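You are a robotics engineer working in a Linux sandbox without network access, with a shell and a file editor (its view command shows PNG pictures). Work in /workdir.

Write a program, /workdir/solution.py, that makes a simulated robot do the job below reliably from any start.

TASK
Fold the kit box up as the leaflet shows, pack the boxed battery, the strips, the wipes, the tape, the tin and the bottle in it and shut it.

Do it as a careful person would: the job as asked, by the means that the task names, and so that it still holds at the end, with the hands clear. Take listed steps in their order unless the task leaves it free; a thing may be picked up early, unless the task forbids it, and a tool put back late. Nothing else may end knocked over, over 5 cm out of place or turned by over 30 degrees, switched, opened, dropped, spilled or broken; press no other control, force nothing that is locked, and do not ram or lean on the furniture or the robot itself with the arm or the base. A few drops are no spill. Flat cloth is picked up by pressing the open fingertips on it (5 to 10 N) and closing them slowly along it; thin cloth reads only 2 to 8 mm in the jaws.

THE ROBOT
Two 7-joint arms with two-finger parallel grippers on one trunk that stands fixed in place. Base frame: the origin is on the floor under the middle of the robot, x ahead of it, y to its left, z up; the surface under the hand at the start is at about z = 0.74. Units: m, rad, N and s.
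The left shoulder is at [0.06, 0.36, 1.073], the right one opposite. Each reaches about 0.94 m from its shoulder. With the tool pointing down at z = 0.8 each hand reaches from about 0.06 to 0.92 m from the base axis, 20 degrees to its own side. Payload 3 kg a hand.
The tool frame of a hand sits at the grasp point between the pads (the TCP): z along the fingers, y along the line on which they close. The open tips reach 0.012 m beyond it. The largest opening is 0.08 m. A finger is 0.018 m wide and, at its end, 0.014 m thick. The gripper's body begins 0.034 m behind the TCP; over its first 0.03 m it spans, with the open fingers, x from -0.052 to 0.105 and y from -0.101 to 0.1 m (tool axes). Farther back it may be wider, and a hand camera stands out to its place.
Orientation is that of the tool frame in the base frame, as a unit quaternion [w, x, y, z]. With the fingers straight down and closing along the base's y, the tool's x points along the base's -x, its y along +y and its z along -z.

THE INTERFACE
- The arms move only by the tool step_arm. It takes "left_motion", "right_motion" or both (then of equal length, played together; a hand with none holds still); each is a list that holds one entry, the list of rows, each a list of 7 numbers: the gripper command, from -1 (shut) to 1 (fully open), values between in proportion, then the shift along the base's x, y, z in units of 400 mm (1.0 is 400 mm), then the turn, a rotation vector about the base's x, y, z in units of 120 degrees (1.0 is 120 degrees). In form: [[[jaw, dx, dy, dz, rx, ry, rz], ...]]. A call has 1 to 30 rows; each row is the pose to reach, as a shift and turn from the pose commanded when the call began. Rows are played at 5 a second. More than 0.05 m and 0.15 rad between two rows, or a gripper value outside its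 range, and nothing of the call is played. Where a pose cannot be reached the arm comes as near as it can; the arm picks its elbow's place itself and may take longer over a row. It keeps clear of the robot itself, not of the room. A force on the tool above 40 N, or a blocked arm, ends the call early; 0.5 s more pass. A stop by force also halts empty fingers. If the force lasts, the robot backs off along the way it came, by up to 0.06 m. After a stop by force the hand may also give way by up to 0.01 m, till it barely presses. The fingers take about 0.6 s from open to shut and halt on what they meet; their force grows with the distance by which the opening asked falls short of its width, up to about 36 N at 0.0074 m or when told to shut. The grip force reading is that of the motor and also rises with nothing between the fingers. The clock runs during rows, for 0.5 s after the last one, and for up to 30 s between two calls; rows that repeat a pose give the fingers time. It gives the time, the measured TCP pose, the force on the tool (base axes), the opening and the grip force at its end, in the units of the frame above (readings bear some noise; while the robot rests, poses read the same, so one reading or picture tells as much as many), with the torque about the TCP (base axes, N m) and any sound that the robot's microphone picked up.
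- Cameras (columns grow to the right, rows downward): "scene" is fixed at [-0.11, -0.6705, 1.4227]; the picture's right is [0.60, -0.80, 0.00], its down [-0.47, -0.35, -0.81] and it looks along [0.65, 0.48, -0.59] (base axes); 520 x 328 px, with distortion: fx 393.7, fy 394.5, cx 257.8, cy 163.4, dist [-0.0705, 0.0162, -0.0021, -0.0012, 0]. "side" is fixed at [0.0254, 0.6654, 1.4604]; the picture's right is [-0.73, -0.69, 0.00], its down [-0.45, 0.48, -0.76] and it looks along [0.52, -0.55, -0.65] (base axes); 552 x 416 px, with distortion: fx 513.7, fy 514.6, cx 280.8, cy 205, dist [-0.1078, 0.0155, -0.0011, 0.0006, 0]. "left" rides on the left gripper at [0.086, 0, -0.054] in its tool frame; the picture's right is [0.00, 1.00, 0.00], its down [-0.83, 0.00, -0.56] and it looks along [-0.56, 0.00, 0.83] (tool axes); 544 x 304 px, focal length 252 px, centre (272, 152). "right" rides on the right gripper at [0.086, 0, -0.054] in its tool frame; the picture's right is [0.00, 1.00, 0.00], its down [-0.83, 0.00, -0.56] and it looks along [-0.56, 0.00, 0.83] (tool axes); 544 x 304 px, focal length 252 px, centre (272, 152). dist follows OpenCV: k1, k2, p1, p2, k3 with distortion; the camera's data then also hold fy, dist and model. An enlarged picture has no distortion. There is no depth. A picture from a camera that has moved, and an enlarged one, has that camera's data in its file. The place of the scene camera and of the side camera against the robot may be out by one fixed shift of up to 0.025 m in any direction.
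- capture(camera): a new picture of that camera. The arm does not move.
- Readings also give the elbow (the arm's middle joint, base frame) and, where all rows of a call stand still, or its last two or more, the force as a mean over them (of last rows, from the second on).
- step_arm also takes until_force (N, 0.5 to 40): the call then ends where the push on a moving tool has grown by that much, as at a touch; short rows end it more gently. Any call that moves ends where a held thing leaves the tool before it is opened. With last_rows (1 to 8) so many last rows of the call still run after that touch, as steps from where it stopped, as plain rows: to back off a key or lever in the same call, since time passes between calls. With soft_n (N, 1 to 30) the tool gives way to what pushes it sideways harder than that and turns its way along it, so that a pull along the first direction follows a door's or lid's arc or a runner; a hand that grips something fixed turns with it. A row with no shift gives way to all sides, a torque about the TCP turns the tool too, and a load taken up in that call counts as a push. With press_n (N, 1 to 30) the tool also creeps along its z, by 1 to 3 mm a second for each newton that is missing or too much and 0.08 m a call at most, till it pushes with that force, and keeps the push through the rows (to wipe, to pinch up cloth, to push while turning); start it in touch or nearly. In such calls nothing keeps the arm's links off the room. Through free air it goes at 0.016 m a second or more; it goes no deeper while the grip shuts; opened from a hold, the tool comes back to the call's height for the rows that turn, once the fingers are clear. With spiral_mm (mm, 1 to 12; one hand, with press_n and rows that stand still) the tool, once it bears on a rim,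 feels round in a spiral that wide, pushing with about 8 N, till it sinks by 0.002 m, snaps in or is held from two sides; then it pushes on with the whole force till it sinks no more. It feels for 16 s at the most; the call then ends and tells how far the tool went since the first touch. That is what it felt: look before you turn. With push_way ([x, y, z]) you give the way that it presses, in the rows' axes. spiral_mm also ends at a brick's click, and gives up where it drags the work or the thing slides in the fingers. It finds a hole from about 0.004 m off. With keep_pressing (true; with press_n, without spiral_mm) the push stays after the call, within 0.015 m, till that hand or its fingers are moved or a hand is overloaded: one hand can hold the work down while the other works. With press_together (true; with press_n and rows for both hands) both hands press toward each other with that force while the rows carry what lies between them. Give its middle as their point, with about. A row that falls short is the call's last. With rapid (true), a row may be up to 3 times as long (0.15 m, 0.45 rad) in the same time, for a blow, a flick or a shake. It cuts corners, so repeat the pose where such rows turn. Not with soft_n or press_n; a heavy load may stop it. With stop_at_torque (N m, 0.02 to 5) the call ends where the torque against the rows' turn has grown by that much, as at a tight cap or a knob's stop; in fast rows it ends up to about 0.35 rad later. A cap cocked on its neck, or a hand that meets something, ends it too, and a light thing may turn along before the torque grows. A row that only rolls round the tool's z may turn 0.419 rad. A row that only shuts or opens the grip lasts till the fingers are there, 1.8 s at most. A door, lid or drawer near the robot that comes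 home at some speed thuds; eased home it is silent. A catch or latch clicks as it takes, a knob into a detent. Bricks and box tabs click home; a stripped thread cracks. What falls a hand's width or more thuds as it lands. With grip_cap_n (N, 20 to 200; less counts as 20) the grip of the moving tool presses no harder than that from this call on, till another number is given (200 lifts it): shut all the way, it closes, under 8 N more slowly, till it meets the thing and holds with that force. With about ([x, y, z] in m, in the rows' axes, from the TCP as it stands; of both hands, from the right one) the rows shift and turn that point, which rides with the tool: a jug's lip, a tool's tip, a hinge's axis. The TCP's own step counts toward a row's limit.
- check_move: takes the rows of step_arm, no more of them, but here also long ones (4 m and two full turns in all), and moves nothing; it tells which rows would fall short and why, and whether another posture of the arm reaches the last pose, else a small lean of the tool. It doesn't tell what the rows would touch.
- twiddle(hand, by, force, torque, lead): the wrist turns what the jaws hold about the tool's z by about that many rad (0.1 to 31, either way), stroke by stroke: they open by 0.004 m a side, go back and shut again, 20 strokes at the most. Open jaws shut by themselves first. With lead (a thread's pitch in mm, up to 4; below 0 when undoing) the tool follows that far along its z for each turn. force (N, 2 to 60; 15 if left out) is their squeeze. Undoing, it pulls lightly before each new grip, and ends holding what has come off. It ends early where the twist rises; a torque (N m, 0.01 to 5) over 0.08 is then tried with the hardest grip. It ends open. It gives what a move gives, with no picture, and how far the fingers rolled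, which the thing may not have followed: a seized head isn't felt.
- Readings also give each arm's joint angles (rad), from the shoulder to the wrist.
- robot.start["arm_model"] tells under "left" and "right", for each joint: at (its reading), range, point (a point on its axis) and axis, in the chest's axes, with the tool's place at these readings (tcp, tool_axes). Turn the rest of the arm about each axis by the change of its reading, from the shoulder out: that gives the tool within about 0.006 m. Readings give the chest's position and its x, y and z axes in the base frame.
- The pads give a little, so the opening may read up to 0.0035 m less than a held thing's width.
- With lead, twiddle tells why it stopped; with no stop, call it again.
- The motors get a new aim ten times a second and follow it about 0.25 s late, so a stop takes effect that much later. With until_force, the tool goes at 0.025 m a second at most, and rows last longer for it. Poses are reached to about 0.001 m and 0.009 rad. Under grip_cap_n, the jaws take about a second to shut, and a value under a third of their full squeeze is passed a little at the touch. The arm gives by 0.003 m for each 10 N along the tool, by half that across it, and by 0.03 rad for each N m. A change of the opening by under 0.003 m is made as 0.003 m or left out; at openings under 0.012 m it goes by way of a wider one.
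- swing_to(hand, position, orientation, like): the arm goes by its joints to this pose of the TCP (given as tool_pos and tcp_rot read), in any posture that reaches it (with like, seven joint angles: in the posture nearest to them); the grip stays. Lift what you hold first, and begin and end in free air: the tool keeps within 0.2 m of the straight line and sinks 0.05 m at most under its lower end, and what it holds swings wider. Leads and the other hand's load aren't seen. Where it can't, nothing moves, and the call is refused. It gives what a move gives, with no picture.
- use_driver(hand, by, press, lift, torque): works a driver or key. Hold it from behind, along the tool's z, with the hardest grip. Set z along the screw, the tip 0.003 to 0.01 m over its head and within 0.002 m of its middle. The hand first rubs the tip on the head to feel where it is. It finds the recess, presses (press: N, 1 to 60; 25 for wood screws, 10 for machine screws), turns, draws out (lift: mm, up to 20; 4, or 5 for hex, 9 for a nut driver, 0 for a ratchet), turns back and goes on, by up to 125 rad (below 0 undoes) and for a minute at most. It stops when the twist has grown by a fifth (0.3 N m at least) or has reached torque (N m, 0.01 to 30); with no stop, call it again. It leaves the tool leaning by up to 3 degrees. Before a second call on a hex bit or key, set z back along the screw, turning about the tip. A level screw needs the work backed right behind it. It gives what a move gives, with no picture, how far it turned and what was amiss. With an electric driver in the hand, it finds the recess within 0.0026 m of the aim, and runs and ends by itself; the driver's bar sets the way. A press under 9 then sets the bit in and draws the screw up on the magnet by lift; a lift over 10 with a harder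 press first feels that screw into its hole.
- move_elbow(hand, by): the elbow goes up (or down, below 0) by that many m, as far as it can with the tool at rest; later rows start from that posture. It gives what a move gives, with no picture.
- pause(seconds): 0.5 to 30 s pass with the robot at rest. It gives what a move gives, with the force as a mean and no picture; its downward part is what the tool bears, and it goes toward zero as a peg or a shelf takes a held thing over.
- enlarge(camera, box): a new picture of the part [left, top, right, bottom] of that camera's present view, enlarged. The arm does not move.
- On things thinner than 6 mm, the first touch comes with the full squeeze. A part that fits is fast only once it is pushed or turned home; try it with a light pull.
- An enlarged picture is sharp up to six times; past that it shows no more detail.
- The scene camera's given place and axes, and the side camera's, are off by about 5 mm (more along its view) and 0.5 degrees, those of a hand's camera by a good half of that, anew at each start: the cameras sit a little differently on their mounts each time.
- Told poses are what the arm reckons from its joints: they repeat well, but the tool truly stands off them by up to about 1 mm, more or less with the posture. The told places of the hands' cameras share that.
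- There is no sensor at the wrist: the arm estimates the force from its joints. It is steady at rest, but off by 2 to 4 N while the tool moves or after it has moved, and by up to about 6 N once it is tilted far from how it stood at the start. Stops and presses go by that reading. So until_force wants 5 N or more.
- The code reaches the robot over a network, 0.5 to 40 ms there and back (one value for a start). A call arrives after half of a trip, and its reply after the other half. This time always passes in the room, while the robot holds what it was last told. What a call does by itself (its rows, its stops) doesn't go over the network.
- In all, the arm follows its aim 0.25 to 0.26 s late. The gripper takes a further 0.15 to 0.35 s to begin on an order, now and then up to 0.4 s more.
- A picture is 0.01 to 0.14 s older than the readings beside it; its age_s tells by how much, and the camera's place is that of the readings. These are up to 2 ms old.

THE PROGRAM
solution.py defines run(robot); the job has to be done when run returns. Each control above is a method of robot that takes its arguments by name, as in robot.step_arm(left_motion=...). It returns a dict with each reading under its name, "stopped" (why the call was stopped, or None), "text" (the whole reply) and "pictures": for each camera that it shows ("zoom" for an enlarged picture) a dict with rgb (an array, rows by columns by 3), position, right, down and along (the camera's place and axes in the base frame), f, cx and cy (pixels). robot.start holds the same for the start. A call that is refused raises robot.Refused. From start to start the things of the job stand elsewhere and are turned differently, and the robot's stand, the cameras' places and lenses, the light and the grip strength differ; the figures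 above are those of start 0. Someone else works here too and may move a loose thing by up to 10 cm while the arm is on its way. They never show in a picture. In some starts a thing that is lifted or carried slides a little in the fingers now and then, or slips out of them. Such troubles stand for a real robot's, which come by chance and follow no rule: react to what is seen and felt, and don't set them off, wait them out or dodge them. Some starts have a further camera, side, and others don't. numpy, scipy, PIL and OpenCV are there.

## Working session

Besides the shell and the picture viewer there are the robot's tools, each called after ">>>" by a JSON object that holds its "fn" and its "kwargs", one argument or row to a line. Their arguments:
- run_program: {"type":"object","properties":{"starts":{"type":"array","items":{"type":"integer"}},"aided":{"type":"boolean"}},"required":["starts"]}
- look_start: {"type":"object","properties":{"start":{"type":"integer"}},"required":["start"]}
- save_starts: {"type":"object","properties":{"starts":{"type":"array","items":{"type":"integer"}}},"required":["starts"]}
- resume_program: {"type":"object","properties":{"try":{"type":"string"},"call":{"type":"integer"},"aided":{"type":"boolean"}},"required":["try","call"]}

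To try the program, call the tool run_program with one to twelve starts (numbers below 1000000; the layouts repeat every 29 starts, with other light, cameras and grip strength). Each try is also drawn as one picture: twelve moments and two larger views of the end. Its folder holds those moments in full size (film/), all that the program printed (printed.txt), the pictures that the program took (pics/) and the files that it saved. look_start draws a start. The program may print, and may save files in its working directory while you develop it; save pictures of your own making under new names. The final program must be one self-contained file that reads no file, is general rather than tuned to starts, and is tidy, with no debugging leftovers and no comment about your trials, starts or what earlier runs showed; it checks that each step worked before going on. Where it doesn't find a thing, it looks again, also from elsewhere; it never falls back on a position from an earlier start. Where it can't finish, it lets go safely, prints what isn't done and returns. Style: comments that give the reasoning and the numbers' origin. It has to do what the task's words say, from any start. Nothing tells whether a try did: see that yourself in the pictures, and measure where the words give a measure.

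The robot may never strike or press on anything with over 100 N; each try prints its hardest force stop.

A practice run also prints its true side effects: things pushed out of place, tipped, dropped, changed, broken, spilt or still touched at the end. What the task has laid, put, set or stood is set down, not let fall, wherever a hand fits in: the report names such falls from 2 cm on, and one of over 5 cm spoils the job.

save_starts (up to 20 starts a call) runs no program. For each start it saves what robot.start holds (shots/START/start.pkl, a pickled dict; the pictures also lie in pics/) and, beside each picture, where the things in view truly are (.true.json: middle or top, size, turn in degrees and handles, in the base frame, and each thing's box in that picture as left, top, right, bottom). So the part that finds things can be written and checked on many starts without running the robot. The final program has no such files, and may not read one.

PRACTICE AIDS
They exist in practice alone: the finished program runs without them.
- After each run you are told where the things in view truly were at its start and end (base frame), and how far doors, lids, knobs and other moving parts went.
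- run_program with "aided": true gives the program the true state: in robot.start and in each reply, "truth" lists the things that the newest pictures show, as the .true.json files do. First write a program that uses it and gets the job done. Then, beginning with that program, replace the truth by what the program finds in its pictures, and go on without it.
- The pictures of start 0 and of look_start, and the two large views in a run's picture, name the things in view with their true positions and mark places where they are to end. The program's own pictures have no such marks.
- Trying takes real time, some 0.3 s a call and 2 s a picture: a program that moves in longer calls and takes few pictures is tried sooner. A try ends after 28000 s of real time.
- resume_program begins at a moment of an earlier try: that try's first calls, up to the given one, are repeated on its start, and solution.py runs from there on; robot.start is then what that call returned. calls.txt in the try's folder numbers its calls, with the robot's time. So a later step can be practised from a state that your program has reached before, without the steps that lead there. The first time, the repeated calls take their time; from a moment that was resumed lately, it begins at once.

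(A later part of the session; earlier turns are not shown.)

```bash
cd /workdir && cat dev/job.py | head -700
```

```text
# ---------------------------------------------------------------- looking and simple moves

# Fingertips and attitude of each hand, and their opening, for the first looks from 320 to 400 mm above the table. The
# cameras face three ways, which shows their errors on the mounts, and open fingers hide other parts than shut ones.
SURVEY = (((380, 260, 1140), (180, 12, 0), (380, -300, 1140), (180, 12, 0), 80),
          ((380, 260, 1140), (180, 12, 0), (380, -300, 1140), (180, 12, 0), 0),
          ((520, 170, 1080), (90, 0, 0), (520, -230, 1080), (270, 0, 0), 0),
          ((720, 300, 1090), (20, 15, 200), (720, -350, 1090), (340, 15, 160), 80))
# For what those don't show: the rest of the table within the arms' reach.
SECOND_LOOK = (((620, 380, 1090), (180, 10, 0), (620, -430, 1090), (180, 10, 0), 80),
               ((480, 420, 1060), (90, 20, 270), (480, -480, 1060), (270, 20, 90), 80),
               ((780, 330, 1090), (90, 10, 270), (780, -380, 1090), (270, 10, 90), 80))
# The flap and the wings are bent while the table still bears the lid, so the back wall goes up after them.
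STEPS = ('survey', 'near side', 'far side', 'near front ear', 'far front ear', 'near back ear', 'far back ear', 'front',
         'flap', 'near wing', 'far wing', 'back', *ITEMS, 'count', 'lid')
# How the creases of a step that bends several may rest after it, from done to hardly begun: the fits start from these.
GUESSES = {
    'front': [dict(front=a, top=b, inner=c)
              for a, b, c in ((89.5, 88, 92), (78, 35, 60), (52, 52, 45), (50, 25, 5), (22, 22, 18), (20, 5, 0), (6, 4, 0))],
    'back': [dict(back=a, lid=b) for a, b in ((30, 3), (45, 3), (14, 22), (15, 0), (0, 0))],
    'lid': [dict(back=88, lid=92, flap=88), dict(back=75, lid=57, flap=70), dict(back=60, lid=30), dict(back=30, lid=3)]}


class Bench:
    """What is known of the table, and the looks and moves that all steps need.

    F is the hand at the box's front wall, B the one at its lid. Places are in the box's axes unless said otherwise.
    """

    def __init__(self, robot):
        self.robot, self.arms = robot, Arms(robot)
        self.mounts = {hand: np.zeros(6) for hand in HANDS}
        self.box = self.F = self.B = self.edge = self.span = self.leaflet = self.clutter = None
        self.folds, self.items, self.held, self.dropped, self.done = {}, {}, {}, set(), []
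        # The step's attempt, the box's places at which the arms fell short in it, and the holder's force.
        self.attempt, self.misses, self.holding = 0, [], np.zeros(3)

    def view(self, hand):
        picture = self.robot.capture(camera=hand)['pictures'][hand]
        keep(self, picture, hand)  # DEV
        return View(picture, hand, self.mounts[hand], robot_parts(self.arms.last))

    def look_round(self, stations):
        # Each new attempt looks from a little elsewhere.
        views, shift = [], heading(100 * self.attempt) * (35 if self.attempt else 0)
        for left, left_attitude, right, right_attitude, opening in stations:
            ways = {}
            for hand, p, angles in (('left', left, left_attitude), ('right', right, right_attitude)):
                q, Q = self.arms.aim[hand]
                ways[hand] = [(np.r_[q[:2], max(q[2], TABLE + 320)], Q), (p + shift, attitude(*angles), opening)]
            self.arms.go(ways)
            views += [self.view(hand) for hand in HANDS]
        return views

    def survey(self):
        """Finds the blank, and by its known outline the cameras' errors; then the table's edge, the leaflet and the items."""
        views = self.look_round(SURVEY)
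        fit = fit_box(views[:4], search_box(views[:4], Frame(500, 0, 0), {}, range(0, 360, 6)), {}, {})
        mounts = {hand: np.zeros(6) for hand in HANDS}
        fit = fit_box(views, fit.place, {}, {}, mounts, (8, 4, 3, 3))
        log('survey', fit.share, mounts)  # DEV
        if fit.share < 0.85:
            raise Upset('the blank is not seen at one place in all the pictures')
        mirror = abs(wrap(fit.place.yaw)) < 90
        self.mounts, self.box = mounts, Frame(*fit.place.origin[:2], fit.place.yaw, mirror)
        self.F, self.B = HANDS[::-1] if mirror else HANDS
        self.edge, self.leaflet = find_table_edge(views, self.box), find_leaflet(views, self.box)
        if self.edge is None or self.leaflet is None:
            raise Upset("the table's edge or the leaflet is not seen")
        self.find_items(views, ITEMS)
        if len(self.items) < len(ITEMS):
            views += self.look_round(SECOND_LOOK)
            self.find_items(views, ITEMS)
        self.clutter = find_clutter(views, self.box, self.leaflet, self.edge, self.items)
        # Between the outermost things that lie on it, there is surely table.
        ys = [spot.middle[1] for spot in self.items.values()] + list(self.box.point([(0, -190, 0), (0, 300, 0)])[:, 1])
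        self.span = min(ys) - 10, max(ys) + 10
        log('edge', np.round(self.edge, 2), 'leaflet', self.leaflet.middle.round(), 'clutter', len(self.clutter) // 3, {n: s.middle[:2].round().tolist() for n, s in self.items.items()})  # DEV
        # A close look tells a camera's shift on its mount from its turn.
        self.arms.go({hand: [(np.array([480.0, y, TABLE + 320]), attitude(180))] for hand, y in zip(HANDS, (250, -250))})
        self.hover({self.F: ((40, -110), attitude(0), 0), self.B: ((40, 230), attitude(0), 0)})
        views, mounts = views[:8] + [self.view(hand) for hand in HANDS], dict(mounts)
        fit = fit_box(views, self.box, {}, {}, mounts, (6, 4, 3))
        log('survey', fit.share, mounts)  # DEV
        if fit.share > 0.93:
            self.mounts, self.box = mounts, fit.place

    def find_items(self, views, names, radius=np.inf):
        """Notes where the pictures show these items lying flat; answers with those that they don't show."""
        missing = []
        for name in names:
            def possible(p):
                return self.could_lie(p) and (name not in self.items or np.linalg.norm(p - self.items[name].middle) < radius)

            spot = agree(views, name, TABLE + CARD * (name in self.done), possible)
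            if spot:
                level = TABLE + CARD * self.over_floor(spot.middle)
                self.items[name] = spot._replace(middle=np.r_[spot.middle[:2], level + ITEMS[name][2] / 2])
            else:
                missing.append(name)
        return missing

    def on_table(self, p):
        """How far these points of the base frame lie beyond the table's near edge."""
        return p[..., 0] - self.edge[0] - self.edge[1] * p[..., 1]

    def could_lie(self, p):
        """On the table and not on the leaflet; higher than an item on edge only on the box."""
        borne = (p[..., 2] < TABLE + 36) | (abs(self.box.local(p)[..., :2] - (0, 100)) < (130, 215)).all(-1)
        return borne & (self.on_table(p) > -10) & (self.leaflet.gap(p) > 10)

    def over_floor(self, p):
        return (abs(self.box.local(p)[:2]) < (106, 89)).all()

    def in_tray(self, name):
        return 'front' in self.done and self.over_floor(self.items[name].middle)

    def loose(self):
        return {name: spot for name, spot in self.items.items() if name not in self.done and not self.in_tray(name)}

    def settle(self, place):
        """Notes the box's new place; what lies in it has gone along."""
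        for name, spot in self.items.items():
            if self.in_tray(name):
                middle = place.point(self.box.local(spot.middle))
                self.items[name] = spot._replace(middle=middle, yaw=spot.yaw + place.yaw - self.box.yaw)
        self.box = place

    def stand_back(self):
        """Both hands go up to where their cameras, between them, see all of the box."""
        goals, height = {self.F: np.array([100, -110, 260]), self.B: np.array([100, 230, 260])}, self.top() + 40
        tips = {hand: self.tip(hand) for hand in HANDS}
        self.arms.go({hand: [self.box.pose([p[0], p[1], max(p[2], height)], R)] for hand, (p, R) in tips.items()})
        # The hand that stands more in the other's way goes first.
        for hand in sorted(HANDS, key=lambda h: np.linalg.norm((tips[h][0] - goals[other(h)])[:2])):
            self.arms.go({hand: [self.box.pose(goals[hand], attitude(0, 12, 180)) + (0,)]})
            self.arms.unwind(hand)

    def inspect(self, *guesses):
        """Measures the box's place and folds. Each guess names folds that may have changed, and what they may be now.

        If the box isn't found where it was, it is sought all over the table. Someone may have moved an item, too.
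        """
        self.stand_back()
        views, unsure = [self.view(hand) for hand in HANDS], {name for guess in guesses for name in guess}
        slack = {**dict.fromkeys(self.folds, 1.5), **dict.fromkeys(unsure, 30)}
        for spans in ((), (40, 10)):
            fits, place = [], self.box
            for guess in guesses or ({},):
                folds = {**self.folds, **guess}
                for span in spans:
                    place = search_box(views, place, folds, place.yaw + np.linspace(-span, span, 17))
                fits.append(fit_box(views, place, folds, slack))
            fit = min(fits, key=lambda f: f.misfit)
            seen(self, 'inspect', fit, views)  # DEV
            if fit.share > 0.8 and fit.unsure < 1.5:
                self.settle(fit.place)
                self.folds.update({name: fit.folds[name] for name in unsure})
                self.find_items(views, self.loose(), 130)
                return views
        raise Upset('the box is not seen as it should be')

    def check(self, *hands):
        """A look from where the hands are now, to be sure that the box still lies there, and to the millimetre.

        From close by, shadows and the hands hide part of the outline; a box that has moved leaves hardly any of it.
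        """
        views = [self.view(hand) for hand in hands or HANDS]
        fit = fit_box(views, self.box, self.folds, dict.fromkeys(self.folds, 1), reaches=(12, 6, 4, 3), off=3)
        seen(self, 'check', fit, views)  # DEV
        if fit.share < (0.4 if self.attempt else 0.55):
            raise Upset('the box has moved')
        self.settle(fit.place)

    def tip(self, hand, part=TIP):
        return self.box.unpose(self.arms.aim[hand], part)

    def top(self):
        """The height of the box's highest point, with the walls' 53 mm as the least."""
        return max(53, box_points(self.box, self.folds)[:, 2].max() - TABLE)

    def lift(self, hand, height=90):
        p, R = self.tip(hand)
        self.arms.move(hand, self.box.pose([p[0], p[1], max(p[2], height)], R), free=True)

    def hover(self, goals, height=None):
        """Brings each hand over its goal (place, attitude, opening), by way of a height that clears the box."""
        ways, height = {}, height or self.top() + 37
        for hand, (p, R, opening) in goals.items():
            q, Q = self.tip(hand)
            ways[hand] = [self.box.pose([q[0], q[1], max(q[2], height)], Q), self.box.pose([p[0], p[1], height], R) + (opening,)]
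        self.arms.go(ways)

    def descend(self, hand, p, R, part=TIP):
        """At 90 mm/s, so that meeting something unforeseen ends in a moderate force."""
        self.arms.move(hand, self.box.pose(p, R, part), step=18, free=True)


# ---------------------------------------------------------------- folding

def on_chain(front, top, inner, r):
    """The point on the inner wall's outside that lies r from its crease, with the three creases at these angles."""
    slope = front + top + inner
    return [0, -89, 1.5] + (50 * along(front) + 7 * along(front + top) + r * along(slope) + 1.5 * along(slope - 90)) * (1, -1, 1)


class Folder(Bench):
    """The steps of the leaflet. Card grips the fingers with 0.55 of the push, and a crease gives at 0.2 to 0.3 N m."""

    def touch(self, hand, p, R, part=TIP):
        """Feels down for the card at p and answers with its height. The force reading may jump as a move begins."""
        for _ in range(3):
            through = self.arms.move(hand, self.box.pose(p - UP * 3, R, part), step=1.5, until_force=7, may_stop=True)
            height = self.box.unpose(self.arms.pose(hand), part)[0][2]
            if through or height < p[2] + 1.5:
                break
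        if abs(height - p[2]) > 3:
            raise Upset('the card is not felt where it should be')
        self.arms.aim[hand] = self.box.pose([p[0], p[1], height], R, part)
        return height

    def bear(self, hand):
        """Presses with the holding force and goes on doing so. The arm's give adds a sideways push, which is corrected."""
        arms = self.arms
        for share in (0, 1, 1):
            p, R = arms.aim[hand]
            # Sideways, the force changes by about 3 N for each mm.
            shift = share * np.clip((arms.force(hand) + self.holding) * [1, 1, 0] / 3, -5, 5)
            arms.press(hand, [(p + shift, R)] * 3, -self.holding[2], [0, 0, -1], keep_pressing=True, may_stop=True)

    def hold_for(self, holder, u, v, R, force, hand, p, Q, opening=0):
        """One hand pins the card to the table with its shut fingers, while the other waits over its work at p.

        It presses somewhat harder than the other will push, and leans away from it to leave it room.
        """
        self.hover({holder: ((u, v), R, 0), hand: (p, Q, opening)})
        self.check()
        self.hover({holder: ((u, v), R, 0)})
        # Leaning, the shut fingers (18 by 26 mm) touch with a corner.
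        spot = np.array([u, v, CARD + (block((-9, 9), (-13, 13), (0,)) @ R[2]).max()])
        self.descend(holder, spot + UP * 5, R)
        self.touch(holder, spot, R)
        # The table's friction alone would not bear the work's push, so the holder also pushes toward the other hand.
        toward = heading(90 * round(bearing(np.array(p[:2]) - (u, v)) / 90))
        self.holding = force * (self.box.axes @ toward / 5 - UP)
        self.bear(holder)
        show(self, 'holding', holder)  # DEV
        self.check(hand)

    def meet_edge(self, hand, holder, edge, out, R, part, push):
        """Sets the side of the shut fingers against a flat panel's edge, hard enough to lift it by friction.

        Answers with the fingertips' height: 2.2 mm under the card's top, which keeps them 0.8 mm off the table.
        """
        arms, at, o = self.arms, self.box.pose, heading(out)
        # The arm's height is unsure by 1 mm and the card is 3 mm thick, so its top is felt first, where table bears it.
        # Well beyond the table's edge there is no need: the finger may go below the card there.
        borne = self.on_table(self.box.point(edge))
        overhang = borne < -15
        gauge = edge - o * (-12 if overhang else 9 + np.clip(4 - borne, 0, 20))
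        # The hand goes across low down, where its wrist passes under the other arm.
        p, Q = self.tip(hand, part)
        arms.go({hand: [at([p[0], p[1], 30], Q, part), at(gauge + UP * 30, R, part)]})
< truncated lines 266-452 >
...the inner finger's tip at the height w."""
            return self.box.pose([0, inner, w], attitude(0, lean, 90), TIP - [0, (inner - outer) / 2, 0]) + (inner - outer,)

        p, R = self.box.unpose(pushing(start)[:2])
        p += 12 * np.array([0, -sin(max(start, 90)), -cos(max(start, 90))])
        self.hold_for(self.B, 0, 260, attitude(0, 12, 90), 15, hand, p, R, pushing(start)[2])
        self.descend(hand, p, R)
        inward = 0
        if start < 60:
            # Friction has to carry the end until the push turns the wall by itself.
            arms.move(hand, pushing(start, -2), step=4)
            arms.press(hand, [arms.aim[hand]] * 5, 7, self.box.way([0, 1, 0]))
            inward = np.clip((arms.aim[hand][0] - pushing(start)[0]) @ self.box.axes[:, 1], -6, 8)
            show(self, f'engaged {inward:.1f}', hand)  # DEV
        slopes = [*np.arange(start, 90, 4), *np.arange(max(start, 94), 222, 4), 222]
        arms.move(hand, *[pushing(slope, inward) for slope in slopes if slope <= 150], step=8, twist=3)
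        # From here on the push goes down into the table, and the leaning hand needs the holder's room.
        p, R = self.tip(self.B)
        arms.move(self.B, self.box.pose(p + UP * 30, R), self.box.pose(p + [0, 90, 90], R), free=True)
        arms.move(hand, *[pushing(slope) for slope in slopes if slope > 150], step=8, twist=3)
        # The hand rights itself, one finger inside the inner wall and one outside the front wall (v = -90.5). The inner
        # one goes down that wall's slope to where it has the most lever.
        states = ((-64, -114, 37, 28), (-61, -106, 33, 12), (-60, -94, 29), (-60, -92, 22), (-58, -92, 12), (-66, -92, 12))
        arms.move(hand, *[straddling(*state) for state in states], step=2.5, twist=2.5)
        show(self, 'rolled', hand)  # DEV

    def latch_front(self):
        """With both walls pinched, the palm presses the wall top down and rocks; eased, the tabs click into their slots.

        Upright, the two walls are 10 mm thick together, about v = -85.7. The palm lies 46 mm above the fingertips, so it
        meets the wall top with these 7 mm high; aimed 8 mm lower, it presses with about 27 N.
        """
        arms, at, hand, R, down = self.arms, self.box.pose, self.F, attitude(0), [0, 0, -1]
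        for rock, pinch in ((2, 5), (2.5, 5), (3, 1.5), (3, 1.5)):
            # The tabs drag on the floor for the last 20 degrees. Each time the inner finger rises, its friction eases them.
            for _ in range(4):
                arms.move(hand, *[at([0, -85.7, 12], attitude(0, 4 * a, 90)) for a in (1, 1, -1, -1) * 2 + (0, 0)],
                          opening=pinch, step=4, grip_cap_n=200, may_stop=True)
                show(self, 'squeezing', hand)  # DEV
                if arms.opening(hand) < 10.3:
                    break
            arms.move(hand, at([0, -85.7, -1], R), step=1.5, may_stop=True)
            show(self, 'down', hand)  # DEV
            arms.press(hand, [at([0, -85.7, -1], attitude(0, rock * a, 90)) for a in (1, 1, -1, -1) * 3 + (0, 0)],
                       30, down, may_stop=True)
            show(self, 'rocked', hand)  # DEV
            arms.press(hand, [arms.aim[hand]] * 8, 30, down, opening=12, may_stop=True)
            show(self, 'eased', hand)  # DEV
            arms.move(hand, at([0, -85.7, 12], R), step=4, may_stop=True)
            if arms.clicks >= 2:
                break
        arms.move(hand, opening=70)
        self.lift(hand)

    def fold_front(self):
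        """Done when both tabs have clicked and the front wall stays upright, which only tabs in their slots make it do."""
        def lower_than(height):
            return self.chain()[0] < 45 and on_chain(*self.chain(), 48.3)[2] < height

        # On the table the edge meets only the very fingertip and may slip off; it then rests 5 mm up, and a second lift holds.
        for _ in range(2):
            if lower_than(10.5):
                self.raise_front()
                self.inspect(*GUESSES['front'][-2:], dict(front=0, top=0, inner=0))
        if lower_than(8):
            raise Upset('the front wall did not come up')
        if self.chain()[0] < 84:
            self.arms.clicks = 0
            self.roll_front()
        else:
            self.hover({self.F: ((0, -81), attitude(0), 45)})
            self.descend(self.F, [0, -81, 12], attitude(0))
        self.latch_front()
        if self.arms.clicks:
            # The wall top bears on the ears, which draws the sides upright.
            self.folds.update({'near side': 89, 'far side': 89})
        self.inspect(*GUESSES['front'])
        if self.arms.clicks < 2 or self.folds['front'] < 84:
            raise Upset('the tabs are not in their slots')
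        self.folds.update(GUESSES['front'][0])

    def fold_flap(self):
        """The flap is left short of square, at 77 degrees, to bear on the inner wall: its friction keeps the lid shut."""
        if self.folds.get('flap', 0) < 70:
            self.hold_for(self.F, 0, 195, attitude(-90, 25, -90), 27, self.B, (0, 350), attitude(90))
            self.fold_panel('flap', self.B, self.F, (0, 307), np.zeros(3), 41, 90, 132)
            self.expect('flap', 70)

    def fold_wing(self, name):
        """The wings are left beyond square, at 96 degrees, so that they pass inside the side walls."""
        if self.folds.get(name, 0) >= 89:
            return
        # The holder stands at the lid's other side: near its edge, or as far out as it can without bending a wing back.
        if 'near' in name:
            self.hold_for(self.F, -82, 224, attitude(-90, 22, -90), 27, self.B, (156, 248), attitude(90))
            self.fold_panel(name, self.B, self.F, (102, 248), np.array([0, 26, 0]), 41.5, 90, 165)
        else:
            # With its body along v, the hand stays clear of the leaflet.
            self.hold_for(self.F, 69, 224, attitude(-90, 22, -90), 27, self.B, (-153, 276), attitude(0))
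            self.fold_panel(name, self.B, self.F, (-102, 248), np.array([0, 26, 0]), 41.5, 0, 165, 20)
        self.expect(name, 89)

    def on_lid(self, back, lid, R):
        """The finger's edge on the lid's outside, 16 mm from its end; while the lid is low, that end rests on the finger."""
        slope, low = back + lid, back + lid < 90
        p = [0, 89, 1.5] + 50 * along(back) + (168 if low else 152) * along(slope) + 1.5 * along(slope - 90)
        return self.box.pose(p, R, TIP - [9, 0, np.interp(slope, (10, 25), (9, 16)) * low])

    def tuck_back_ears(self):
        """An ear that rests short of square overhangs the back wall's crease and jams it. A push gets it farther than a pinch."""
        for su in (1, -1):
            def behind(a, off=0, w=30):
                p = [su * 106.5, 85.7, w] + turn(UP, su * a) @ [su * (1.5 + off), 42, 0]
                return self.box.pose(p, attitude(90, np.interp(a, (90, 140), (0, 14)), 90), TIP + [-9, 13 * su, 0])

            p, R = self.box.unpose(behind(88, 8))
            self.hover({self.B: (p, R, 0)})
            self.descend(self.B, p, R)
            angles = np.linspace(88, 158, 10)
            self.arms.move(self.B, *[behind(a) for a in angles])
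            show(self, 'tucked ear', self.B, self.F)  # DEV
            self.arms.pause(6)
            self.arms.move(self.B, *[behind(a) for a in angles[-2::-2]], behind(88, 4), behind(88, 4, 70))
            show(self, 'left ear', self.B, self.F)  # DEV
        self.folds.update({'near back ear': 95, 'far back ear': 95})

    def raise_lid(self, start):
        """Lifts the flat lid by its flap, far enough for its end to rest with room for a finger under it."""
        arms, hand, flap = self.arms, self.B, self.folds['flap']

        def grip(a):
            """The flap's middle, 218 mm from the back wall's crease, with that at the angle a."""
            return ([0, 89, 1.5] + turn([1, 0, 0], a) @ [0, 218 + 20 * cos(flap), 20 * sin(flap)],
                    turn([1, 0, 0], flap - 90 + min(a, 52)) @ attitude(0))

        self.hover({hand: (*grip(start), 40)})
        self.descend(hand, *grip(start))
        arms.move(hand, opening=0, grip_cap_n=20)
        show(self, 'pinched', hand, self.F)  # DEV
        if arms.opening(hand) < 1.2:
            raise Upset('the flap is not between the fingers')
        arms.move(hand, *[self.box.pose(*grip(a)) for a in np.linspace(start, 63, 21)[1:]])
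        arms.pause(6)
        arms.move(hand, *[self.box.pose(*grip(a)) for a in range(60, 23, -3)])
        arms.move(hand, opening=50)
        p, R = self.tip(hand)
        arms.move(hand, self.box.pose(p - R[:, 2] * 45, R))
        show(self, 'clear', hand)  # DEV

    def fold_back(self):
        """Raises the back wall against the ears. The lid's weight takes it down to about 30 degrees again."""
        arms, F, B = self.arms, self.F, self.B

        def lifting(slope):
            """The lid's own crease springs by 8 to 12 degrees. Leaning back, the finger reaches under the lid's end."""
            lid = np.interp(slope, (10, 35, 88, 102), (0, 8, 8, 12))
            return self.on_lid(slope - lid, lid, attitude(90, np.interp(slope, (10, 25, 90), (33, 43, 0)), 90))

        # The empty tray would tip, so F holds it by the front wall.
        start = self.folds.get('back', 0) + self.folds.get('lid', 0)
        self.hover({F: ((0, -85.7), attitude(0), 40), B: ((50, 160), attitude(0), 0)})
        self.check()
        self.descend(F, [0, -85.7, 30], attitude(0))
        arms.move(F, opening=0, grip_cap_n=20)
        if self.folds['far back ear'] < 95 and start < 20:
            self.tuck_back_ears()
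        if start < 14:
            self.raise_lid(start)
        # The finger has to begin under the lid's end: higher up it would push on the flap and buckle the lid.
        start = max(10, start - 8)
        p, R = self.box.unpose(lifting(start))
        self.hover({B: (p + [0, 30, 0], R, 0)}, 160)
        self.descend(B, p + [0, 30, 0], R)
        show(self, 'under', B)  # DEV
        arms.move(B, *[lifting(slope) for slope in np.linspace(start, 88, 9)], lifting(102), step=10)
        show(self, 'up', B)  # DEV
        arms.pause(2)
        arms.move(B, *[lifting(slope) for slope in (88, 75, 60, 48)], step=20)
        p, R = self.tip(B)
        arms.move(B, self.box.pose(p + [0, 40, 0], R))
        arms.move(F, opening=50)
        self.folds.update(GUESSES['back'][0])
        self.inspect(*GUESSES['back'])
        # A back wall that jams halfway rests near 14 degrees, and the lid's crease has given instead. After two attempts
        # that will do for packing, as the wall is pushed up by itself when the box is shut.
        if self.folds['back'] + (self.folds['lid'] if self.attempt > 1 else 0) < 20:
            raise Upset('the back wall did not come up')

    def push_back_up(self):
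        """The wings pass over the ears only while the back wall is upright, so B pushes that up by itself and stays there."""
        arms, F, B, R, toe = self.arms, self.F, self.B, attitude(-90, 45, -90), TIP - [9, 0, 0]
        # The finger lifts the lid's end until the back wall is steep, and then slides down to that wall.
        back, lid = self.folds['back'], self.folds['lid'] + 4
        way = [self.on_lid(slope - lid, lid, attitude(90, 40, 90)) for slope in np.arange(max(back + lid - 14, 12), 90, 7)]
        way += [self.behind_back(a, max(33, 50 * sin(a) - 8)) for a in np.linspace(max(back - 8, 82 - lid), 90, 8)]
        p, Q = self.box.unpose(way[0])
        # The elbows have to pass over the shoulders. Left to themselves they may go round, which winds joint 1 up to its end.
        for hand, v, facing in ((F, -110, R), (B, p[1] + 30, Q)):
            pose = eased(hand, *self.box.pose([0, v, max(260, self.top() + 40)], facing), 20)
            arms.swing(hand, pose, like=(0, 0, 0, 2.5, 0.9, 1.0, -2.2))
        self.hover({F: ((0, -110), R, 0), B: (p + [0, 30, 0], Q, 0)}, max(220, self.top() + 30))
        self.check()
        # F is a stop before the front wall, or B's push would slide the box.
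        self.descend(F, [0, -100, 45], R, toe)
        arms.move(F, self.box.pose([0, -91, 45], R, toe), step=3)
        self.descend(B, p + [0, 30, 0], Q)
        arms.move(B, *way, step=11)
        show(self, 'upright', B, F)  # DEV

    def behind_back(self, back, w, camera=90, lean=40):
        """A corner of the shut fingers against the back wall, at the height w: turning about it doesn't drag the box."""
        # Leaning over the box, the finger has to stand off, as it then meets the wall's top.
        off = 45 * cos(back) + (52 - w) * max(sin(-lean), 0)
        return self.box.pose([0, 90.5 + off, w], attitude(camera, lean, 90), TIP + [-9, 13, 0])

    def shut(self):
        """B brings the lid over and holds it; F tucks the flap in behind the inner wall and presses the lid home."""
        self.push_back_up()
        arms, at, F, B = self.arms, self.box.pose, self.F, self.B
        toe, heel, flap = TIP - [9, 0, 0], TIP + [9, 0, 0], min(self.folds['flap'], 80)

        def tucking(lid, flap, off=0):
            """F's fingertips on the flap's outside, 26 mm from its crease, with the back wall upright."""
            p = [0, 89, 51.5] + 168 * along(90 + lid) + 26 * along(90 + lid + flap) + (1.5 + off) * along(lid + flap)
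            return at(p, attitude(-90, 25, -90), toe)

        # B's fingers stay behind the wall, as the stop for F's push, while its palm turns over the lid and brings it down.
        # The palm's end, 101 mm out and 46 up, holds the lid at 72 degrees, with the flap's edge just above the front wall.
        arms.move(B, *[self.behind_back(90, 42, 90 - 15 * k, 40 - 2 * k) for k in range(7)], twist=4)
        show(self, 'turned', B, F)  # DEV
        arms.move(B, *[self.behind_back(90, w, 0, lean) for w, lean in ((42, 20), (39, 10), (36, -4))], twist=3, step=3)
        show(self, 'palm', B, F)  # DEV
        # Bent to 106 degrees, the flap's edge has passed over the wall top; 5 more degrees of the lid catch it behind that.
        arms.move(F, at([0, -115, 48], attitude(-90, 45, -90), toe), tucking(72, flap, 30), step=15)
        arms.move(F, tucking(72, flap, 5), step=8)
        states = ((72, flap), (72, max(flap, 85)), (72, 95), (73, 106), (75, 106), (77.5, 104))
        arms.move(F, *[tucking(*state) for state in states], step=2)
        show(self, 'tucked', F, B)  # DEV
        # The palm follows, so that the lid can't spring up while F goes round to its top and presses it down to the walls.
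        arms.move(B, self.behind_back(90, 36, 0, -12.5), twist=2)
        show(self, 'follow', B, F)  # DEV
        p, R = self.tip(F)
        arms.move(F, at(p + [0, -20, 4], R), step=5)
        R = attitude(-90, 33, -90)
        arms.move(F, at(p + [0, -20, 45], R), at([0, -62, 98], R, heel), step=15)
        show(self, 'off flap', F, B)  # DEV
        arms.move(F, *[at([0, -66, w], R, heel) for w in (80, 52)], step=2.5)
        show(self, 'pressed', F, B)  # DEV
        arms.pause(5)
```

```bash
cd /workdir && sed -n 264,455p dev/job.py
```

```text
        p, Q = self.tip(hand, part)
        arms.go({hand: [at([p[0], p[1], 30], Q, part), at(gauge + UP * 30, R, part)]})
        self.descend(hand, gauge + UP * 7, R, part)
        top = 0 if overhang else self.touch(hand, gauge + UP * CARD, R, part)
        arms.move(hand, at(gauge + UP * (top + 3), R, part), at(edge + o * 5 + UP * (top + 3), R, part), step=8)
        arms.move(hand, *[at(edge + o * 5 + UP * (top - d), R, part) for d in (0, 1, 1.6, 2.2)], may_stop=True)
        show(self, f'down {top:.1f}', hand)  # DEV
        # A stop by force ends the holder's press.
        if arms.force(holder)[2] < -0.5 * self.holding[2]:
            self.bear(holder)
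        arms.move(hand, at(edge - o * 0.5 + UP * (top - 2.2), R, part), step=2, may_stop=True)
        # The press overshoots by a share of what is missing, so it is built up in steps.
        for force in np.linspace(8, push, 2 + (push > 15)):
            arms.press(hand, [arms.aim[hand]] * 4, force, self.box.way(-o))
        show(self, 'preload', hand, holder)  # DEV
        return top - 2.2

    def fold_panel(self, name, hand, holder, crease, aside, length, camera, angle, lean=0):
        """Lifts a flat panel by its edge and pushes it over to `angle`; held there for 6 s, it stays at 0.6 of that.

        The hard pushes go through `crease`, in line with the holder, or they would spin the box. The last part is
        done `aside` from there, where the two hands can pass each other.
        """
        arms, at, out = self.arms, self.box.pose, PANELS[name][2]
        crease, o, R, way = np.r_[crease, 0.0], heading(out), attitude(camera), self.box.way(-heading(out))
        # `part` is the middle of the fingertips' edge that faces the panel.
        part, now = TIP + np.array([9, 13, 0]) * np.round(R.T @ -o), self.folds.get(name, 0)

        def rise(p, a, start):
            return at(p + UP * length * (sin(a) - sin(start)) - o * length * (cos(start) - cos(a)), R, part)

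        if now < 9:
            # The crease takes up to 6.5 N at the edge, and friction gives half of the push. That carries the edge to
            # 32 degrees, from where it springs back to 12: high enough for the finger's side to get under it.
            push = 22 if name == 'flap' else 16 if name == 'near wing' else 20
            low = self.meet_edge(hand, holder, crease + o * length, out, R, part, push)
            p = self.tip(hand, part)[0]
            arms.press(hand, [rise(p, a, 0) for a in [*np.arange(1, 10, 1.25), *range(10, 33, 2)] + [32] * 6], push, way)
            show(self, 'lifted', hand)  # DEV
            # Where the finger has ended tells how far the box has given way; with no edge to meet, it runs on.
            q = self.box.unpose(arms.pose(hand), part)[0]
            give = (q - crease) @ o - np.sqrt(max(length ** 2 - (q[2] - low) ** 2, 0))
            if abs(give) > 14:
                raise Upset(f'the {name} did not come up')
            crease, now = crease + o * (give + 1), 12
            clear = crease + o * (length + 7) + UP * (q[2] + 8)
            arms.move(hand, *[at(p, R, part) for p in (q + o * 3 + UP * 8, clear, clear + aside)], step=20, free=True)
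        else:
            self.hover({hand: (crease + aside + o * (length * cos(min(now, 85)) + 22), R, 0)}, 60)
        crease = crease + aside
        p = crease + o * (length * cos(min(now, 85)) + 3.5) + UP * max(2.5, length * sin(now) - 12)
        arms.move(hand, at(p + o * 3, R, part), at(p, R, part), step=15, may_stop=True)
        if now < 50:
            # Below 60 degrees a level push would jam, so the finger keeps rising along the edge's arc.
            arms.press(hand, [rise(p, a, now) for a in [now] * 5 + [*np.arange(now + 2, 61, 3)]], 10, way)
        show(self, '58', hand)  # DEV
        # Up to the vertical the edge rests on the finger's side; beyond it the finger's corner bears 12 mm from the edge.
        r = length - 12
        arc = [at(crease + o * (length * cos(a) + 1.5) + UP * (length * sin(a) - 11.5), R, part)
               for a in (68, 76, 84) if a > now - 4]
        over = [at(crease + o * (r * cos(a) + 1.5 * sin(a)) + UP * (1.5 + r * sin(a) - 1.5 * cos(a)),
                   attitude(camera, lean * min(1, (a - 92) / 40), out), part)
                for a in np.linspace(92, angle, int((angle - 92) / 8) + 1)]
        arms.move(hand, *arc, *over)
        show(self, 'folded', hand)  # DEV
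        arms.pause(6)
        arms.move(hand, *over[-2::-2], at(crease + o * 20 + UP * r, R, part), free=True)
        self.folds[name] = 0.58 * angle

    def measure(self, name):
        """An upright panel shows little of its outline and may read too high: it never rests beyond the forecast."""
        forecast = self.folds.get(name, 0)
        # Pushed far over, a side bends its ears back against the flat front and back walls.
        ears = [ear for ear, panel in PANELS.items() if panel[0] == name]
        self.inspect(*[{name: a, **dict.fromkeys(ears, -10 * (a > 70))} for a in (forecast, 45, 15, 0)])
        if forecast > 70:
            self.folds[name] = min(self.folds[name], forecast)

    def expect(self, name, least):
        self.measure(name)
        if self.folds[name] < least:
            raise Upset(f'the {name} stands at {self.folds[name]:.0f} degrees')

    def fold_side(self, name):
        """A side has to rest upright: if it leans out, its ears stand too high for the inner wall to pass over them."""
        s = 1 if 'near' in name else -1
        # The near side is folded by the hand that it points to, so that the arms don't cross; if that falls short, by the other.
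        t = -1 if s > 0 and (self.box.axes[1, 0] > 0) ^ (self.F == 'left') ^ (len(self.misses) % 2 == 1) else 1
        hand, holder = (self.F, self.B)[::t]
        if self.folds.get(name, 0) < 72:
            R = attitude(0, 25, 155 * t) if s > 0 else attitude(0, 19, 90)
            self.hold_for(holder, -40 * s, 47 * t, R, 27, hand, (s * 166, -70 * t), attitude(0))
            self.fold_panel(name, hand, holder, (s * 106.5, 34 * t), np.array([0, -104 * t, 0]), 50, 0, 155, 15)
            self.expect(name, 72)

    def fold_ear(self, name):
        """Pinches an ear and turns it about its crease to 154 degrees: a finger's push would bend the side instead."""
        su, sv = 1 if 'near' in name else -1, 1 if 'back' in name else -1
        arms, (hand, holder) = self.arms, (self.B, self.F)[::sv]
        # The side leans out by about 3 degrees, and the ear's crease with it.
        tilt, start = turn([0, 1, 0], su * 3), max(self.folds.get(name, 0), -8)

        def grip(a, height=31, facing=None):
            """38 mm from the crease, just short of where the ear's corner is cut off."""
            spin = tilt @ turn(UP, su * sv * a)
            return [su * 106.5, sv * 85.7, 1.5] + spin @ [0, sv * 38, height], spin @ (R if facing is None else facing)

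        def sweep(angles):
            arms.move(hand, *[self.box.pose(*grip(a)) for a in angles])

        def rolled(facing):
            rolls = [wrist_roll(hand, self.box.pose(*grip(a, facing=facing))) for a in (77, start, 77, 154)]
            return abs(np.unwrap(np.radians(rolls))).max()

        # Of the two ways to face the ear, the wrist has room for the whole turn in one.
        R = min(attitude(90), attitude(-90), key=rolled)
        if arms.force(holder)[2] > 12 and self.tip(holder)[0][2] < 12:
            # The holder still pins the card from the ear before.
            self.hover({hand: (*grip(start), 40)}, 75)
            self.check(hand)
        else:
            self.hold_for(holder, 0, -170 if sv > 0 else 215, attitude(0, 10, -90 * sv), 25, hand, *grip(start), 40)
        self.descend(hand, *grip(start))
        arms.move(hand, opening=0, grip_cap_n=20)
        show(self, 'pinched', hand)  # DEV
        # One layer of card reads 2 to 3 mm between the pads.
        if not 1.2 < arms.opening(hand) < 6:
            raise Upset(f'the {name} is not between the fingers')
        try:
            sweep(np.arange(start + 7, 154, 7.5).tolist() + [154])
        finally:
            spin = tilt.T @ self.box.unpose(arms.pose(hand))[1] @ R.T
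            self.folds[name] = max(start, 0.58 * ((su * sv * bearing(spin[:, 0]) + 90) % 360 - 90))
        arms.pause(6)
        pinched = arms.opening(hand) > 1.2
        sweep(np.linspace(154, 90, 9)[1:])
        arms.move(hand, opening=30)
        arms.move(hand, self.box.pose(*grip(90, 80)), free=True)
        show(self, 'ear released', hand)  # DEV
        if not pinched:
            self.folds[name] = start
            raise Upset(f'the {name} slipped from the fingers')

    def chain(self):
        """Front wall, wall top and inner wall hang together as a chain of 50, 7 and 48 mm; these are its creases' angles."""
        return [self.folds.get(name, 0) for name in ('front', 'top', 'inner')]

    def raise_front(self):
        """Lifts the flat chain by its end, 73 mm high. Held there for a moment, the end then stays about 25 mm up."""
        arms, hand, R, part = self.arms, self.F, attitude(0), TIP - [0, 13, 0]
        self.hold_for(self.B, 0, 28, attitude(0, 15, 90), 24, hand, (0, -200), R)
        at = self.box.pose
        self.meet_edge(hand, self.B, np.array([0, -194.3, 0]), -90, R, part, 12)
        # A steady push would buckle the 105 mm chain. Bowed by a few mm, it keeps up 10 N by its own spring.
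        p = self.tip(hand, part)[0]
        arms.move(hand, *[at(p + [0, 105 - np.sqrt(105 ** 2 - h * h) + np.interp(h, (3, 40, 73), (0, 3, 5)), h], R, part)
                          for h in [1, 2, 3, 4, 6, 8, *range(10, 74, 3)]])
        show(self, 'lifted', hand)  # DEV
        arms.pause(3)
        p = self.tip(hand, part)[0]
        arms.move(hand, at(p + [0, -4, 8], R, part), at([0, -235, p[2] + 8], R, part), step=20, free=True, may_stop=True)

    def roll_front(self):
        """Pushes the front wall up, then the wall top and the inner wall over the ears and down into the tray."""
        arms, hand, rest = self.arms, self.F, self.chain()
        start = sum(rest)

        def pushing(slope, inward=0):
            """The leading finger on the inner wall's outside, when that has turned by `slope` in all."""
            # The crease with the longest lever gives first: the front wall until the ears stop it, then the wall top.
            # Till then the other two only spring, by the 8 to 14 degrees that a crease bears without giving.
            load = np.clip((slope - start) / 26, 0, 1)
            top, inner = rest[1] + 11 * load, rest[2] + np.interp(slope, (110, 150), (8, 14)) * load
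            # The front wall bends the ears in. Sliding toward the crease, the finger's friction eases that, and beyond
            # 150 degrees it draws the wall back, so that the ears spring out from under the inner wall.
            front = min(slope - top - inner, np.interp(slope, (150, 172), (92, 86)))
            top = min(slope - front - inner, max(79, top))
            p = on_chain(front, top, slope - front - top, np.interp(slope, (92, 150), (42, 34)) if slope > 90 else 48.3)
            if slope <= 90:
                # Up to the vertical the chain's end rests on the finger's side, above its tip.
                p[1] += inward * np.interp(slope, (start + 15, max(start + 16, 80)), (1, 0))
                p[2] = max(p[2] - np.interp(slope, (30, 70, 90), (14, 12, 6.3)), 2.5)
            # The hand leans in, so that the finger keeps its lever when the inner wall comes down on the ears, and it
            # opens, so that the other finger stays outside the front wall.
            lean, opening = np.interp(slope, (135, 173, 208, 222), (0, 25, 42, 45)), np.interp(slope, (98, 125), (0, 50))
            return self.box.pose(p, attitude(0, lean, 90), TIP - [0, opening / 2 + 13, 0]) + (opening,)

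        def straddling(inner, outer, w, lean=0):
            """The two pads at these v, with the inner finger's tip at the height w."""
            return self.box.pose([0, inner, w], attitude(0, lean, 90), TIP - [0, (inner - outer) / 2, 0]) + (inner - outer,)

        p, R = self.box.unpose(pushing(start)[:2])
```

```bash
cd /workdir && cat dev/core.py
```

```text
import collections
import contextlib
import itertools
import re

import cv2
import numpy as np
from scipy.spatial.transform import Rotation

DEG = np.pi / 180
UP = np.array([0.0, 0.0, 1.0])
HANDS = ('left', 'right')
# From the robot's data: the shoulders' axes, the fingertips in tool axes, and how far the wrist lies behind the TCP.
SHOULDERS = {'left': np.array([60.0, 360.0]), 'right': np.array([60.0, -360.0])}
TIP = np.array([0.0, 0.0, 12.0])
WRIST = 207.0
# With the fingers straight down at the table, the wrist gets 805 mm from the shoulder's axis; 20 are kept in hand.
REACH = 785
# The table's given height and the card's thickness. Where a millimetre counts, the fingers feel for the card.
TABLE = 740.0
CARD = 3.0


class Upset(Exception):
    """Something is not as expected: the hands let go, look again and repeat the step."""


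# ---------------------------------------------------------------- geometry

def sin(a):
    return np.sin(a * DEG)


def cos(a):
    return np.cos(a * DEG)


def wrap(a, period=360):
    return (a + period / 2) % period - period / 2


def heading(a):
    return np.array([cos(a), sin(a), 0.0])


def bearing(way):
    return np.arctan2(way[1], way[0]) / DEG


def turn(axis, degrees):
    return cv2.Rodrigues(np.array(axis, float) * degrees * DEG)[0]


def attitude(camera, lean=0.0, toward=0.0):
    """Fingers down, the camera's side facing the heading `camera`; the hand's top then leans to the heading `toward`."""
    x = heading(camera)
    return turn(heading(toward + 90), lean) @ np.column_stack([x, np.cross(-UP, x), -UP])


def block(xs, ys, zs):
    return np.array(list(itertools.product(xs, ys, zs)), float)


class Frame:
    """The box's own axes: u toward the robot, v toward the lid, w up from the table under the floor's middle.

    The blank is symmetric, so with its lid on the robot's other side the same moves serve, mirrored.
    """

    def __init__(self, x, y, yaw, mirror=False):
        self.origin, self.yaw, self.mirror = np.array([x, y, TABLE]), yaw, mirror
        self.axes = turn(UP, yaw) @ np.diag([-1.0 if mirror else 1.0, 1, 1])
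        self.flip = np.diag([1, -1.0 if mirror else 1.0, 1])

    def point(self, p):
        return self.origin + np.array(p, float) @ self.axes.T

    def local(self, p):
        return (np.array(p, float) - self.origin) @ self.axes

    def way(self, d):
        return [float(a) for a in self.axes @ np.array(d, float)]

    def pose(self, p, R, part=TIP):
        """The TCP pose that puts the tool's point `part` at p."""
        return self.point(np.array(p, float) - R @ np.array(part, float)), self.axes @ R @ self.flip

    def unpose(self, pose, part=TIP):
        R = self.axes.T @ pose[1] @ self.flip
        return self.local(pose[0]) + R @ np.array(part, float), R


# ---------------------------------------------------------------- the hands

def other(hand):
    return HANDS[hand == 'left']


def nearest_hand(p):
    return min(HANDS, key=lambda hand: np.linalg.norm(p[:2] - SHOULDERS[hand]))


def hand_blocks(opening):
    """The hand as blocks (x range, y range, lowest z) in tool axes.

    First the fingers, which thicken upward, with the room between them: a wall that stood there would be gripped along
    with an item. The last four are the body, the plug box, the camera and the wrist.
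    """
    fingers = [(-9, 9, -opening / 2 - thick, opening / 2 + thick, z) for thick, z in ((14, 12), (20, -10), (27, -22))]
    body = [(-31, 31, -101, 101, -34), (-54, -30, -16, 16, -47), (30, 105, -16, 16, -50), (-55, 55, -55, 55, -115)]
    return np.array(fingers + body)


def hand_corners(p, R):
    """Points on the lower edges of the hand whose fingertips are at p."""
    corners = [block((x0, x1), np.linspace(y0, y1, 2 + int((y1 - y0) / 60)), (z,)) for x0, x1, y0, y1, z in hand_blocks(0)]
    return (np.vstack(corners) - TIP) @ R.T + p


def gap_to(points, pose, blocks):
    """How far the points stay from the blocks, which go on upward because the hand comes from above."""
    x, y, z = np.moveaxis(((points - pose[0]) @ pose[1])[:, None], -1, 0)
    x0, x1, y0, y1, low = blocks.T
    return np.maximum.reduce([x0 - x, x - x1, y0 - y, y - y1, z - low]).min(initial=500)


def tool_pose(reading, hand):
    w, x, y, z = reading[hand + '_tcp_rot']
    return np.array(reading[hand + '_tool_pos']) * 1000, Rotation.from_quat([x, y, z, w]).as_matrix()


def wrist_roll(hand, pose):
    """The last joint's angle for this pose, counted from the middle of its range, which goes 164 degrees either way."""
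    return wrap(bearing(pose[1][:, 0]) - bearing(pose[0][:2] - SHOULDERS[hand]) - (135 if hand == 'left' else 225))


def stretch(hand, pose):
    """How far the wrist is from the shoulder's axis, and how near it may come before the elbow is folded right up."""
    wrist = pose[0] - WRIST * pose[1][:, 2]
    # Folded up, the arm keeps joint 6 204 mm from the shoulder (1073 high); the hand's axis lies 88 mm beyond that joint.
    return np.linalg.norm(wrist[:2] - SHOULDERS[hand]), 88 + np.sqrt(max(204 ** 2 - (wrist[2] - 1073) ** 2, 135 ** 2))


def eased(hand, p, R, margin):
    """The pose, leaning away from the shoulder about the fingertips if it is too near for the arm."""
    reach, least = stretch(hand, (p, R))
    missing = np.clip(least + margin - reach, 0, 110)
    lean = turn(heading(bearing(p[:2] - SHOULDERS[hand]) + 90), missing / (WRIST + TIP[2]) / DEG)
    return p + R @ TIP - lean @ R @ TIP, lean @ R


def robot_parts(reading):
    """Convex bodies around the fingers, hands and wrists, to be left out of the pictures."""
    parts = []
    for hand in HANDS:
        (p, R), gap = tool_pose(reading, hand), reading[hand + '_opening'] * 500
        own = [np.vstack([block((-9, 9), (s * gap, s * (gap + 14)), (low,)),
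                          block((-9, 9), (s * gap, s * (gap + thick)), (high,))])
               for s in (1, -1) for low, high, thick in ((12, -9, 14), (-6, -36, 27))]
        own += [block((-54, 31), (-102, 102), (-36, -115)), block((-50, 50), (-50, 50), (-115, -260))]
        parts += [corners @ R.T + p for corners in own]
    return parts


class Arms:
    """Plays poses (base frame; position, rotation and perhaps an opening) and keeps track of what was commanded."""

    def __init__(self, robot):
        self.robot, self.last = robot, robot.start
        self.aim = {hand: self.pose(hand) for hand in HANDS}
        self.jaw = {hand: self.opening(hand) for hand in HANDS}
        # Hands whose aim is only estimated, the clicks heard, and further mm to keep between wrist and shoulder.
        self.unsure, self.clicks, self.cramped = set(), 0, 0

    def pose(self, hand):
        return tool_pose(self.last, hand)

    def opening(self, hand):
        return self.last[hand + '_opening'] * 1000

    def force(self, hand):
        return np.array(self.last[hand + '_wrist_force'], float)

    def joints(self, hand):
        return self.last[hand + '_joint angles']

    def rolled(self, hand):
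        """The last joint's reading, counted like `wrist_roll`."""
        return (self.joints(hand)[6] / DEG + 45) * (1 if hand == 'left' else -1)

    def holds(self, hand):
        """The thinnest item is 16 mm thick. Fingers that have lost their load read no force until they meet."""
        return self.opening(hand) > 10 and self.last[hand + '_finger_force'] > 6

    def route(self, hand, poses, opening=None, step=40.0, twist=8.0, margin=0):
        """Rows through the poses, at most `step` mm and `twist` degrees apart; the robot takes 50 mm and 8.6 degrees."""
        (p0, R0), rows, jaw = self.aim[hand], [], self.jaw[hand] if opening is None else opening
        rolled = self.rolled(hand)
        for p, R, *more in poses:
            jaw = more[0] if more else jaw
            # A roll may have to go the long way round, to stay within the last joint's range.
            roll = wrap(bearing(R[:, 0]) - bearing(R0[:, 0]))
            if abs(roll) > 30:
                roll += 360 * round((wrist_roll(hand, (p, R)) - rolled - roll) / 360)
            rolled += roll
            tilt = Rotation.from_matrix(turn(UP, -roll) @ R @ R0.T).as_rotvec() / DEG
            fewest = int(np.ceil(max(1, np.linalg.norm(p - p0) / step, np.hypot(roll, np.linalg.norm(tilt)) / twist)))
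            # Leaning away from the shoulder adds to the turn from row to row, and may call for more rows.
            for n in (fewest, 2 * fewest, 4 * fewest):
                way = [eased(hand, p0 + (p - p0) * k, turn(UP, roll * k) @ turn(tilt, k) @ R0, margin + self.cramped)
                       for k in np.arange(n + 1) / n]
                if all(np.trace(a[1].T @ b[1]) > 1 + 2 * cos(8.4) for a, b in zip(way, way[1:])):
                    break
            if not rows:
                # The first lean for a greater margin takes rows of its own.
                first = Rotation.from_matrix(way[0][1] @ R0.T).as_rotvec() / DEG
                m = int(np.linalg.norm(first) / 8 + 0.99)
                rows += [(p0 + (way[0][0] - p0) * k, turn(first, k) @ R0, jaw) for k in np.arange(1, m + 1) / max(m, 1)]
            rows += [(*pose, jaw) for pose in way[1:]]
            p0, R0 = p, R
        return rows

    def send(self, routes, **options):
        """One call with as many of the rows as it takes (30, within 400 mm and 120 degrees); answers how many that is."""
        motions, n = {}, 30
        for hand, rows in routes.items():
            p0, R0 = self.aim[hand]
            motions[hand] = np.array([[np.clip(jaw / 40 - 1, -1, 1), *(p - p0) / 400,
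                                       *Rotation.from_matrix(R @ R0.T).as_rotvec() / (120 * DEG)] for p, R, jaw in rows[:n]])
            n = min([n, len(rows), *np.flatnonzero(abs(motions[hand][:, 1:]).max(1) > 0.99)])
        self.last = self.robot.step_arm(**{hand + '_motion': [rows[:n].tolist()] for hand, rows in motions.items()}, **options)
        self.clicks += sum(line.count('click') for line in self.last['text'].splitlines() if line.startswith('heard'))
        return n

    def play(self, routes, may_stop=False, carrying=False, **options):
        """Plays each hand's rows. A stop is an upset, unless it may stop: then the answer tells whether it got through."""
        n, done, slips = max(map(len, routes.values())), 0, 0
        routes = {hand: rows + rows[-1:] * (n - len(rows)) for hand, rows in routes.items()}
        while done < n:
            end = done + self.send({hand: rows[done:] for hand, rows in routes.items()}, **options)
            why = self.last['stopped'] or ('out of reach' if 'out of reach' in self.last['text'] else None)
            folded = why == 'out of reach' and max(self.joints(hand)[3] for hand in routes) > 2.95
            if folded or re.search(r'4[\d, ]* at its end', self.last['text']):
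                # The elbow (joint 4, up to 3.04 rad) is folded right up, in a posture that needs more room than most.
                self.cramped = min(self.cramped + 10, 40)
            for hand, rows in routes.items():
                p, R, self.jaw[hand] = rows[end - 1]
                if 'press_n' in options:
                    # The press has crept along its way; as the arm gives, the aim lies 1 mm beyond the tool for each 4 N.
                    way = np.array(options['push_way'])
                    p = p + way * (way @ (self.pose(hand)[0] - p) - 0.25 * way @ self.force(hand))
                self.aim[hand] = self.pose(hand) if why else (p, R)
                if why or 'press_n' in options:
                    self.unsure.add(hand)
            if why and 'left the tool' in why and not carrying and slips < 6:
                # A finger that slides off a panel it pushes reads like a lost load: go on from that row.
                row = re.search(r'row (\d+)', why)
                end, slips = done + (int(row.group(1)) - 1 if row else 0), slips + 1
            elif why and (why == 'out of reach' or not may_stop):
                raise Upset(why)
            elif why:
                return False
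            done = end
        return True

    def move(self, hand, *poses, opening=None, step=40.0, twist=8.0, free=False, **options):
        """Five rows pass in a second, so `step` sets the speed. A `free` move ends in free air."""
        through = self.play({hand: self.route(hand, poses or [self.aim[hand]], opening, step, twist)}, **options)
        if free and through:
            self.resync(hand)
        return through

    def press(self, hand, poses, force, way, **options):
        return self.move(hand, *poses, press_n=force, push_way=way, **options)

    def go(self, poses, **options):
        """Moves through free air with one hand or both, and stands still long enough for a sharp picture."""
        self.play({hand: self.route(hand, way + way[-1:] * 2, margin=20) for hand, way in poses.items()}, **options)
        for hand in poses:
            self.resync(hand)

    def resync(self, hand):
        """In free air the tool stands where it is commanded, which a press or a stop has left unknown."""
        if hand in self.unsure or np.linalg.norm(self.pose(hand)[0] - self.aim[hand][0]) > 1.5:
            self.aim[hand] = self.pose(hand)
            self.unsure.discard(hand)

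    def swing(self, hand, pose, like=(0.6, -0.3, 0, 2.5, 0, 1.0, 0.6)):
        """By the joints to this pose, if there is a way, in the posture nearest to `like` (rad): as given, elbow up."""
        x, y, z, w = Rotation.from_matrix(pose[1]).as_quat().tolist()
        joints = self.joints(hand)  # DEV
        with contextlib.suppress(self.robot.Refused):
            self.last = self.robot.swing_to(hand=hand, position=(pose[0] / 1000).tolist(), orientation=[w, x, y, z],
                                            like=list(like))
            log('   swung', hand, np.round(joints, 1), np.round(self.joints(hand), 1))  # DEV
            self.aim[hand] = self.pose(hand)

    def unwind(self, hand):
        """Near the trunk the shoulder's first and third joints wind up against each other, which costs reach later."""
        if abs(self.joints(hand)[2]) > 0.7:
            self.swing(hand, self.pose(hand))

    def pause(self, seconds):
        self.last = self.robot.pause(seconds=seconds)
```

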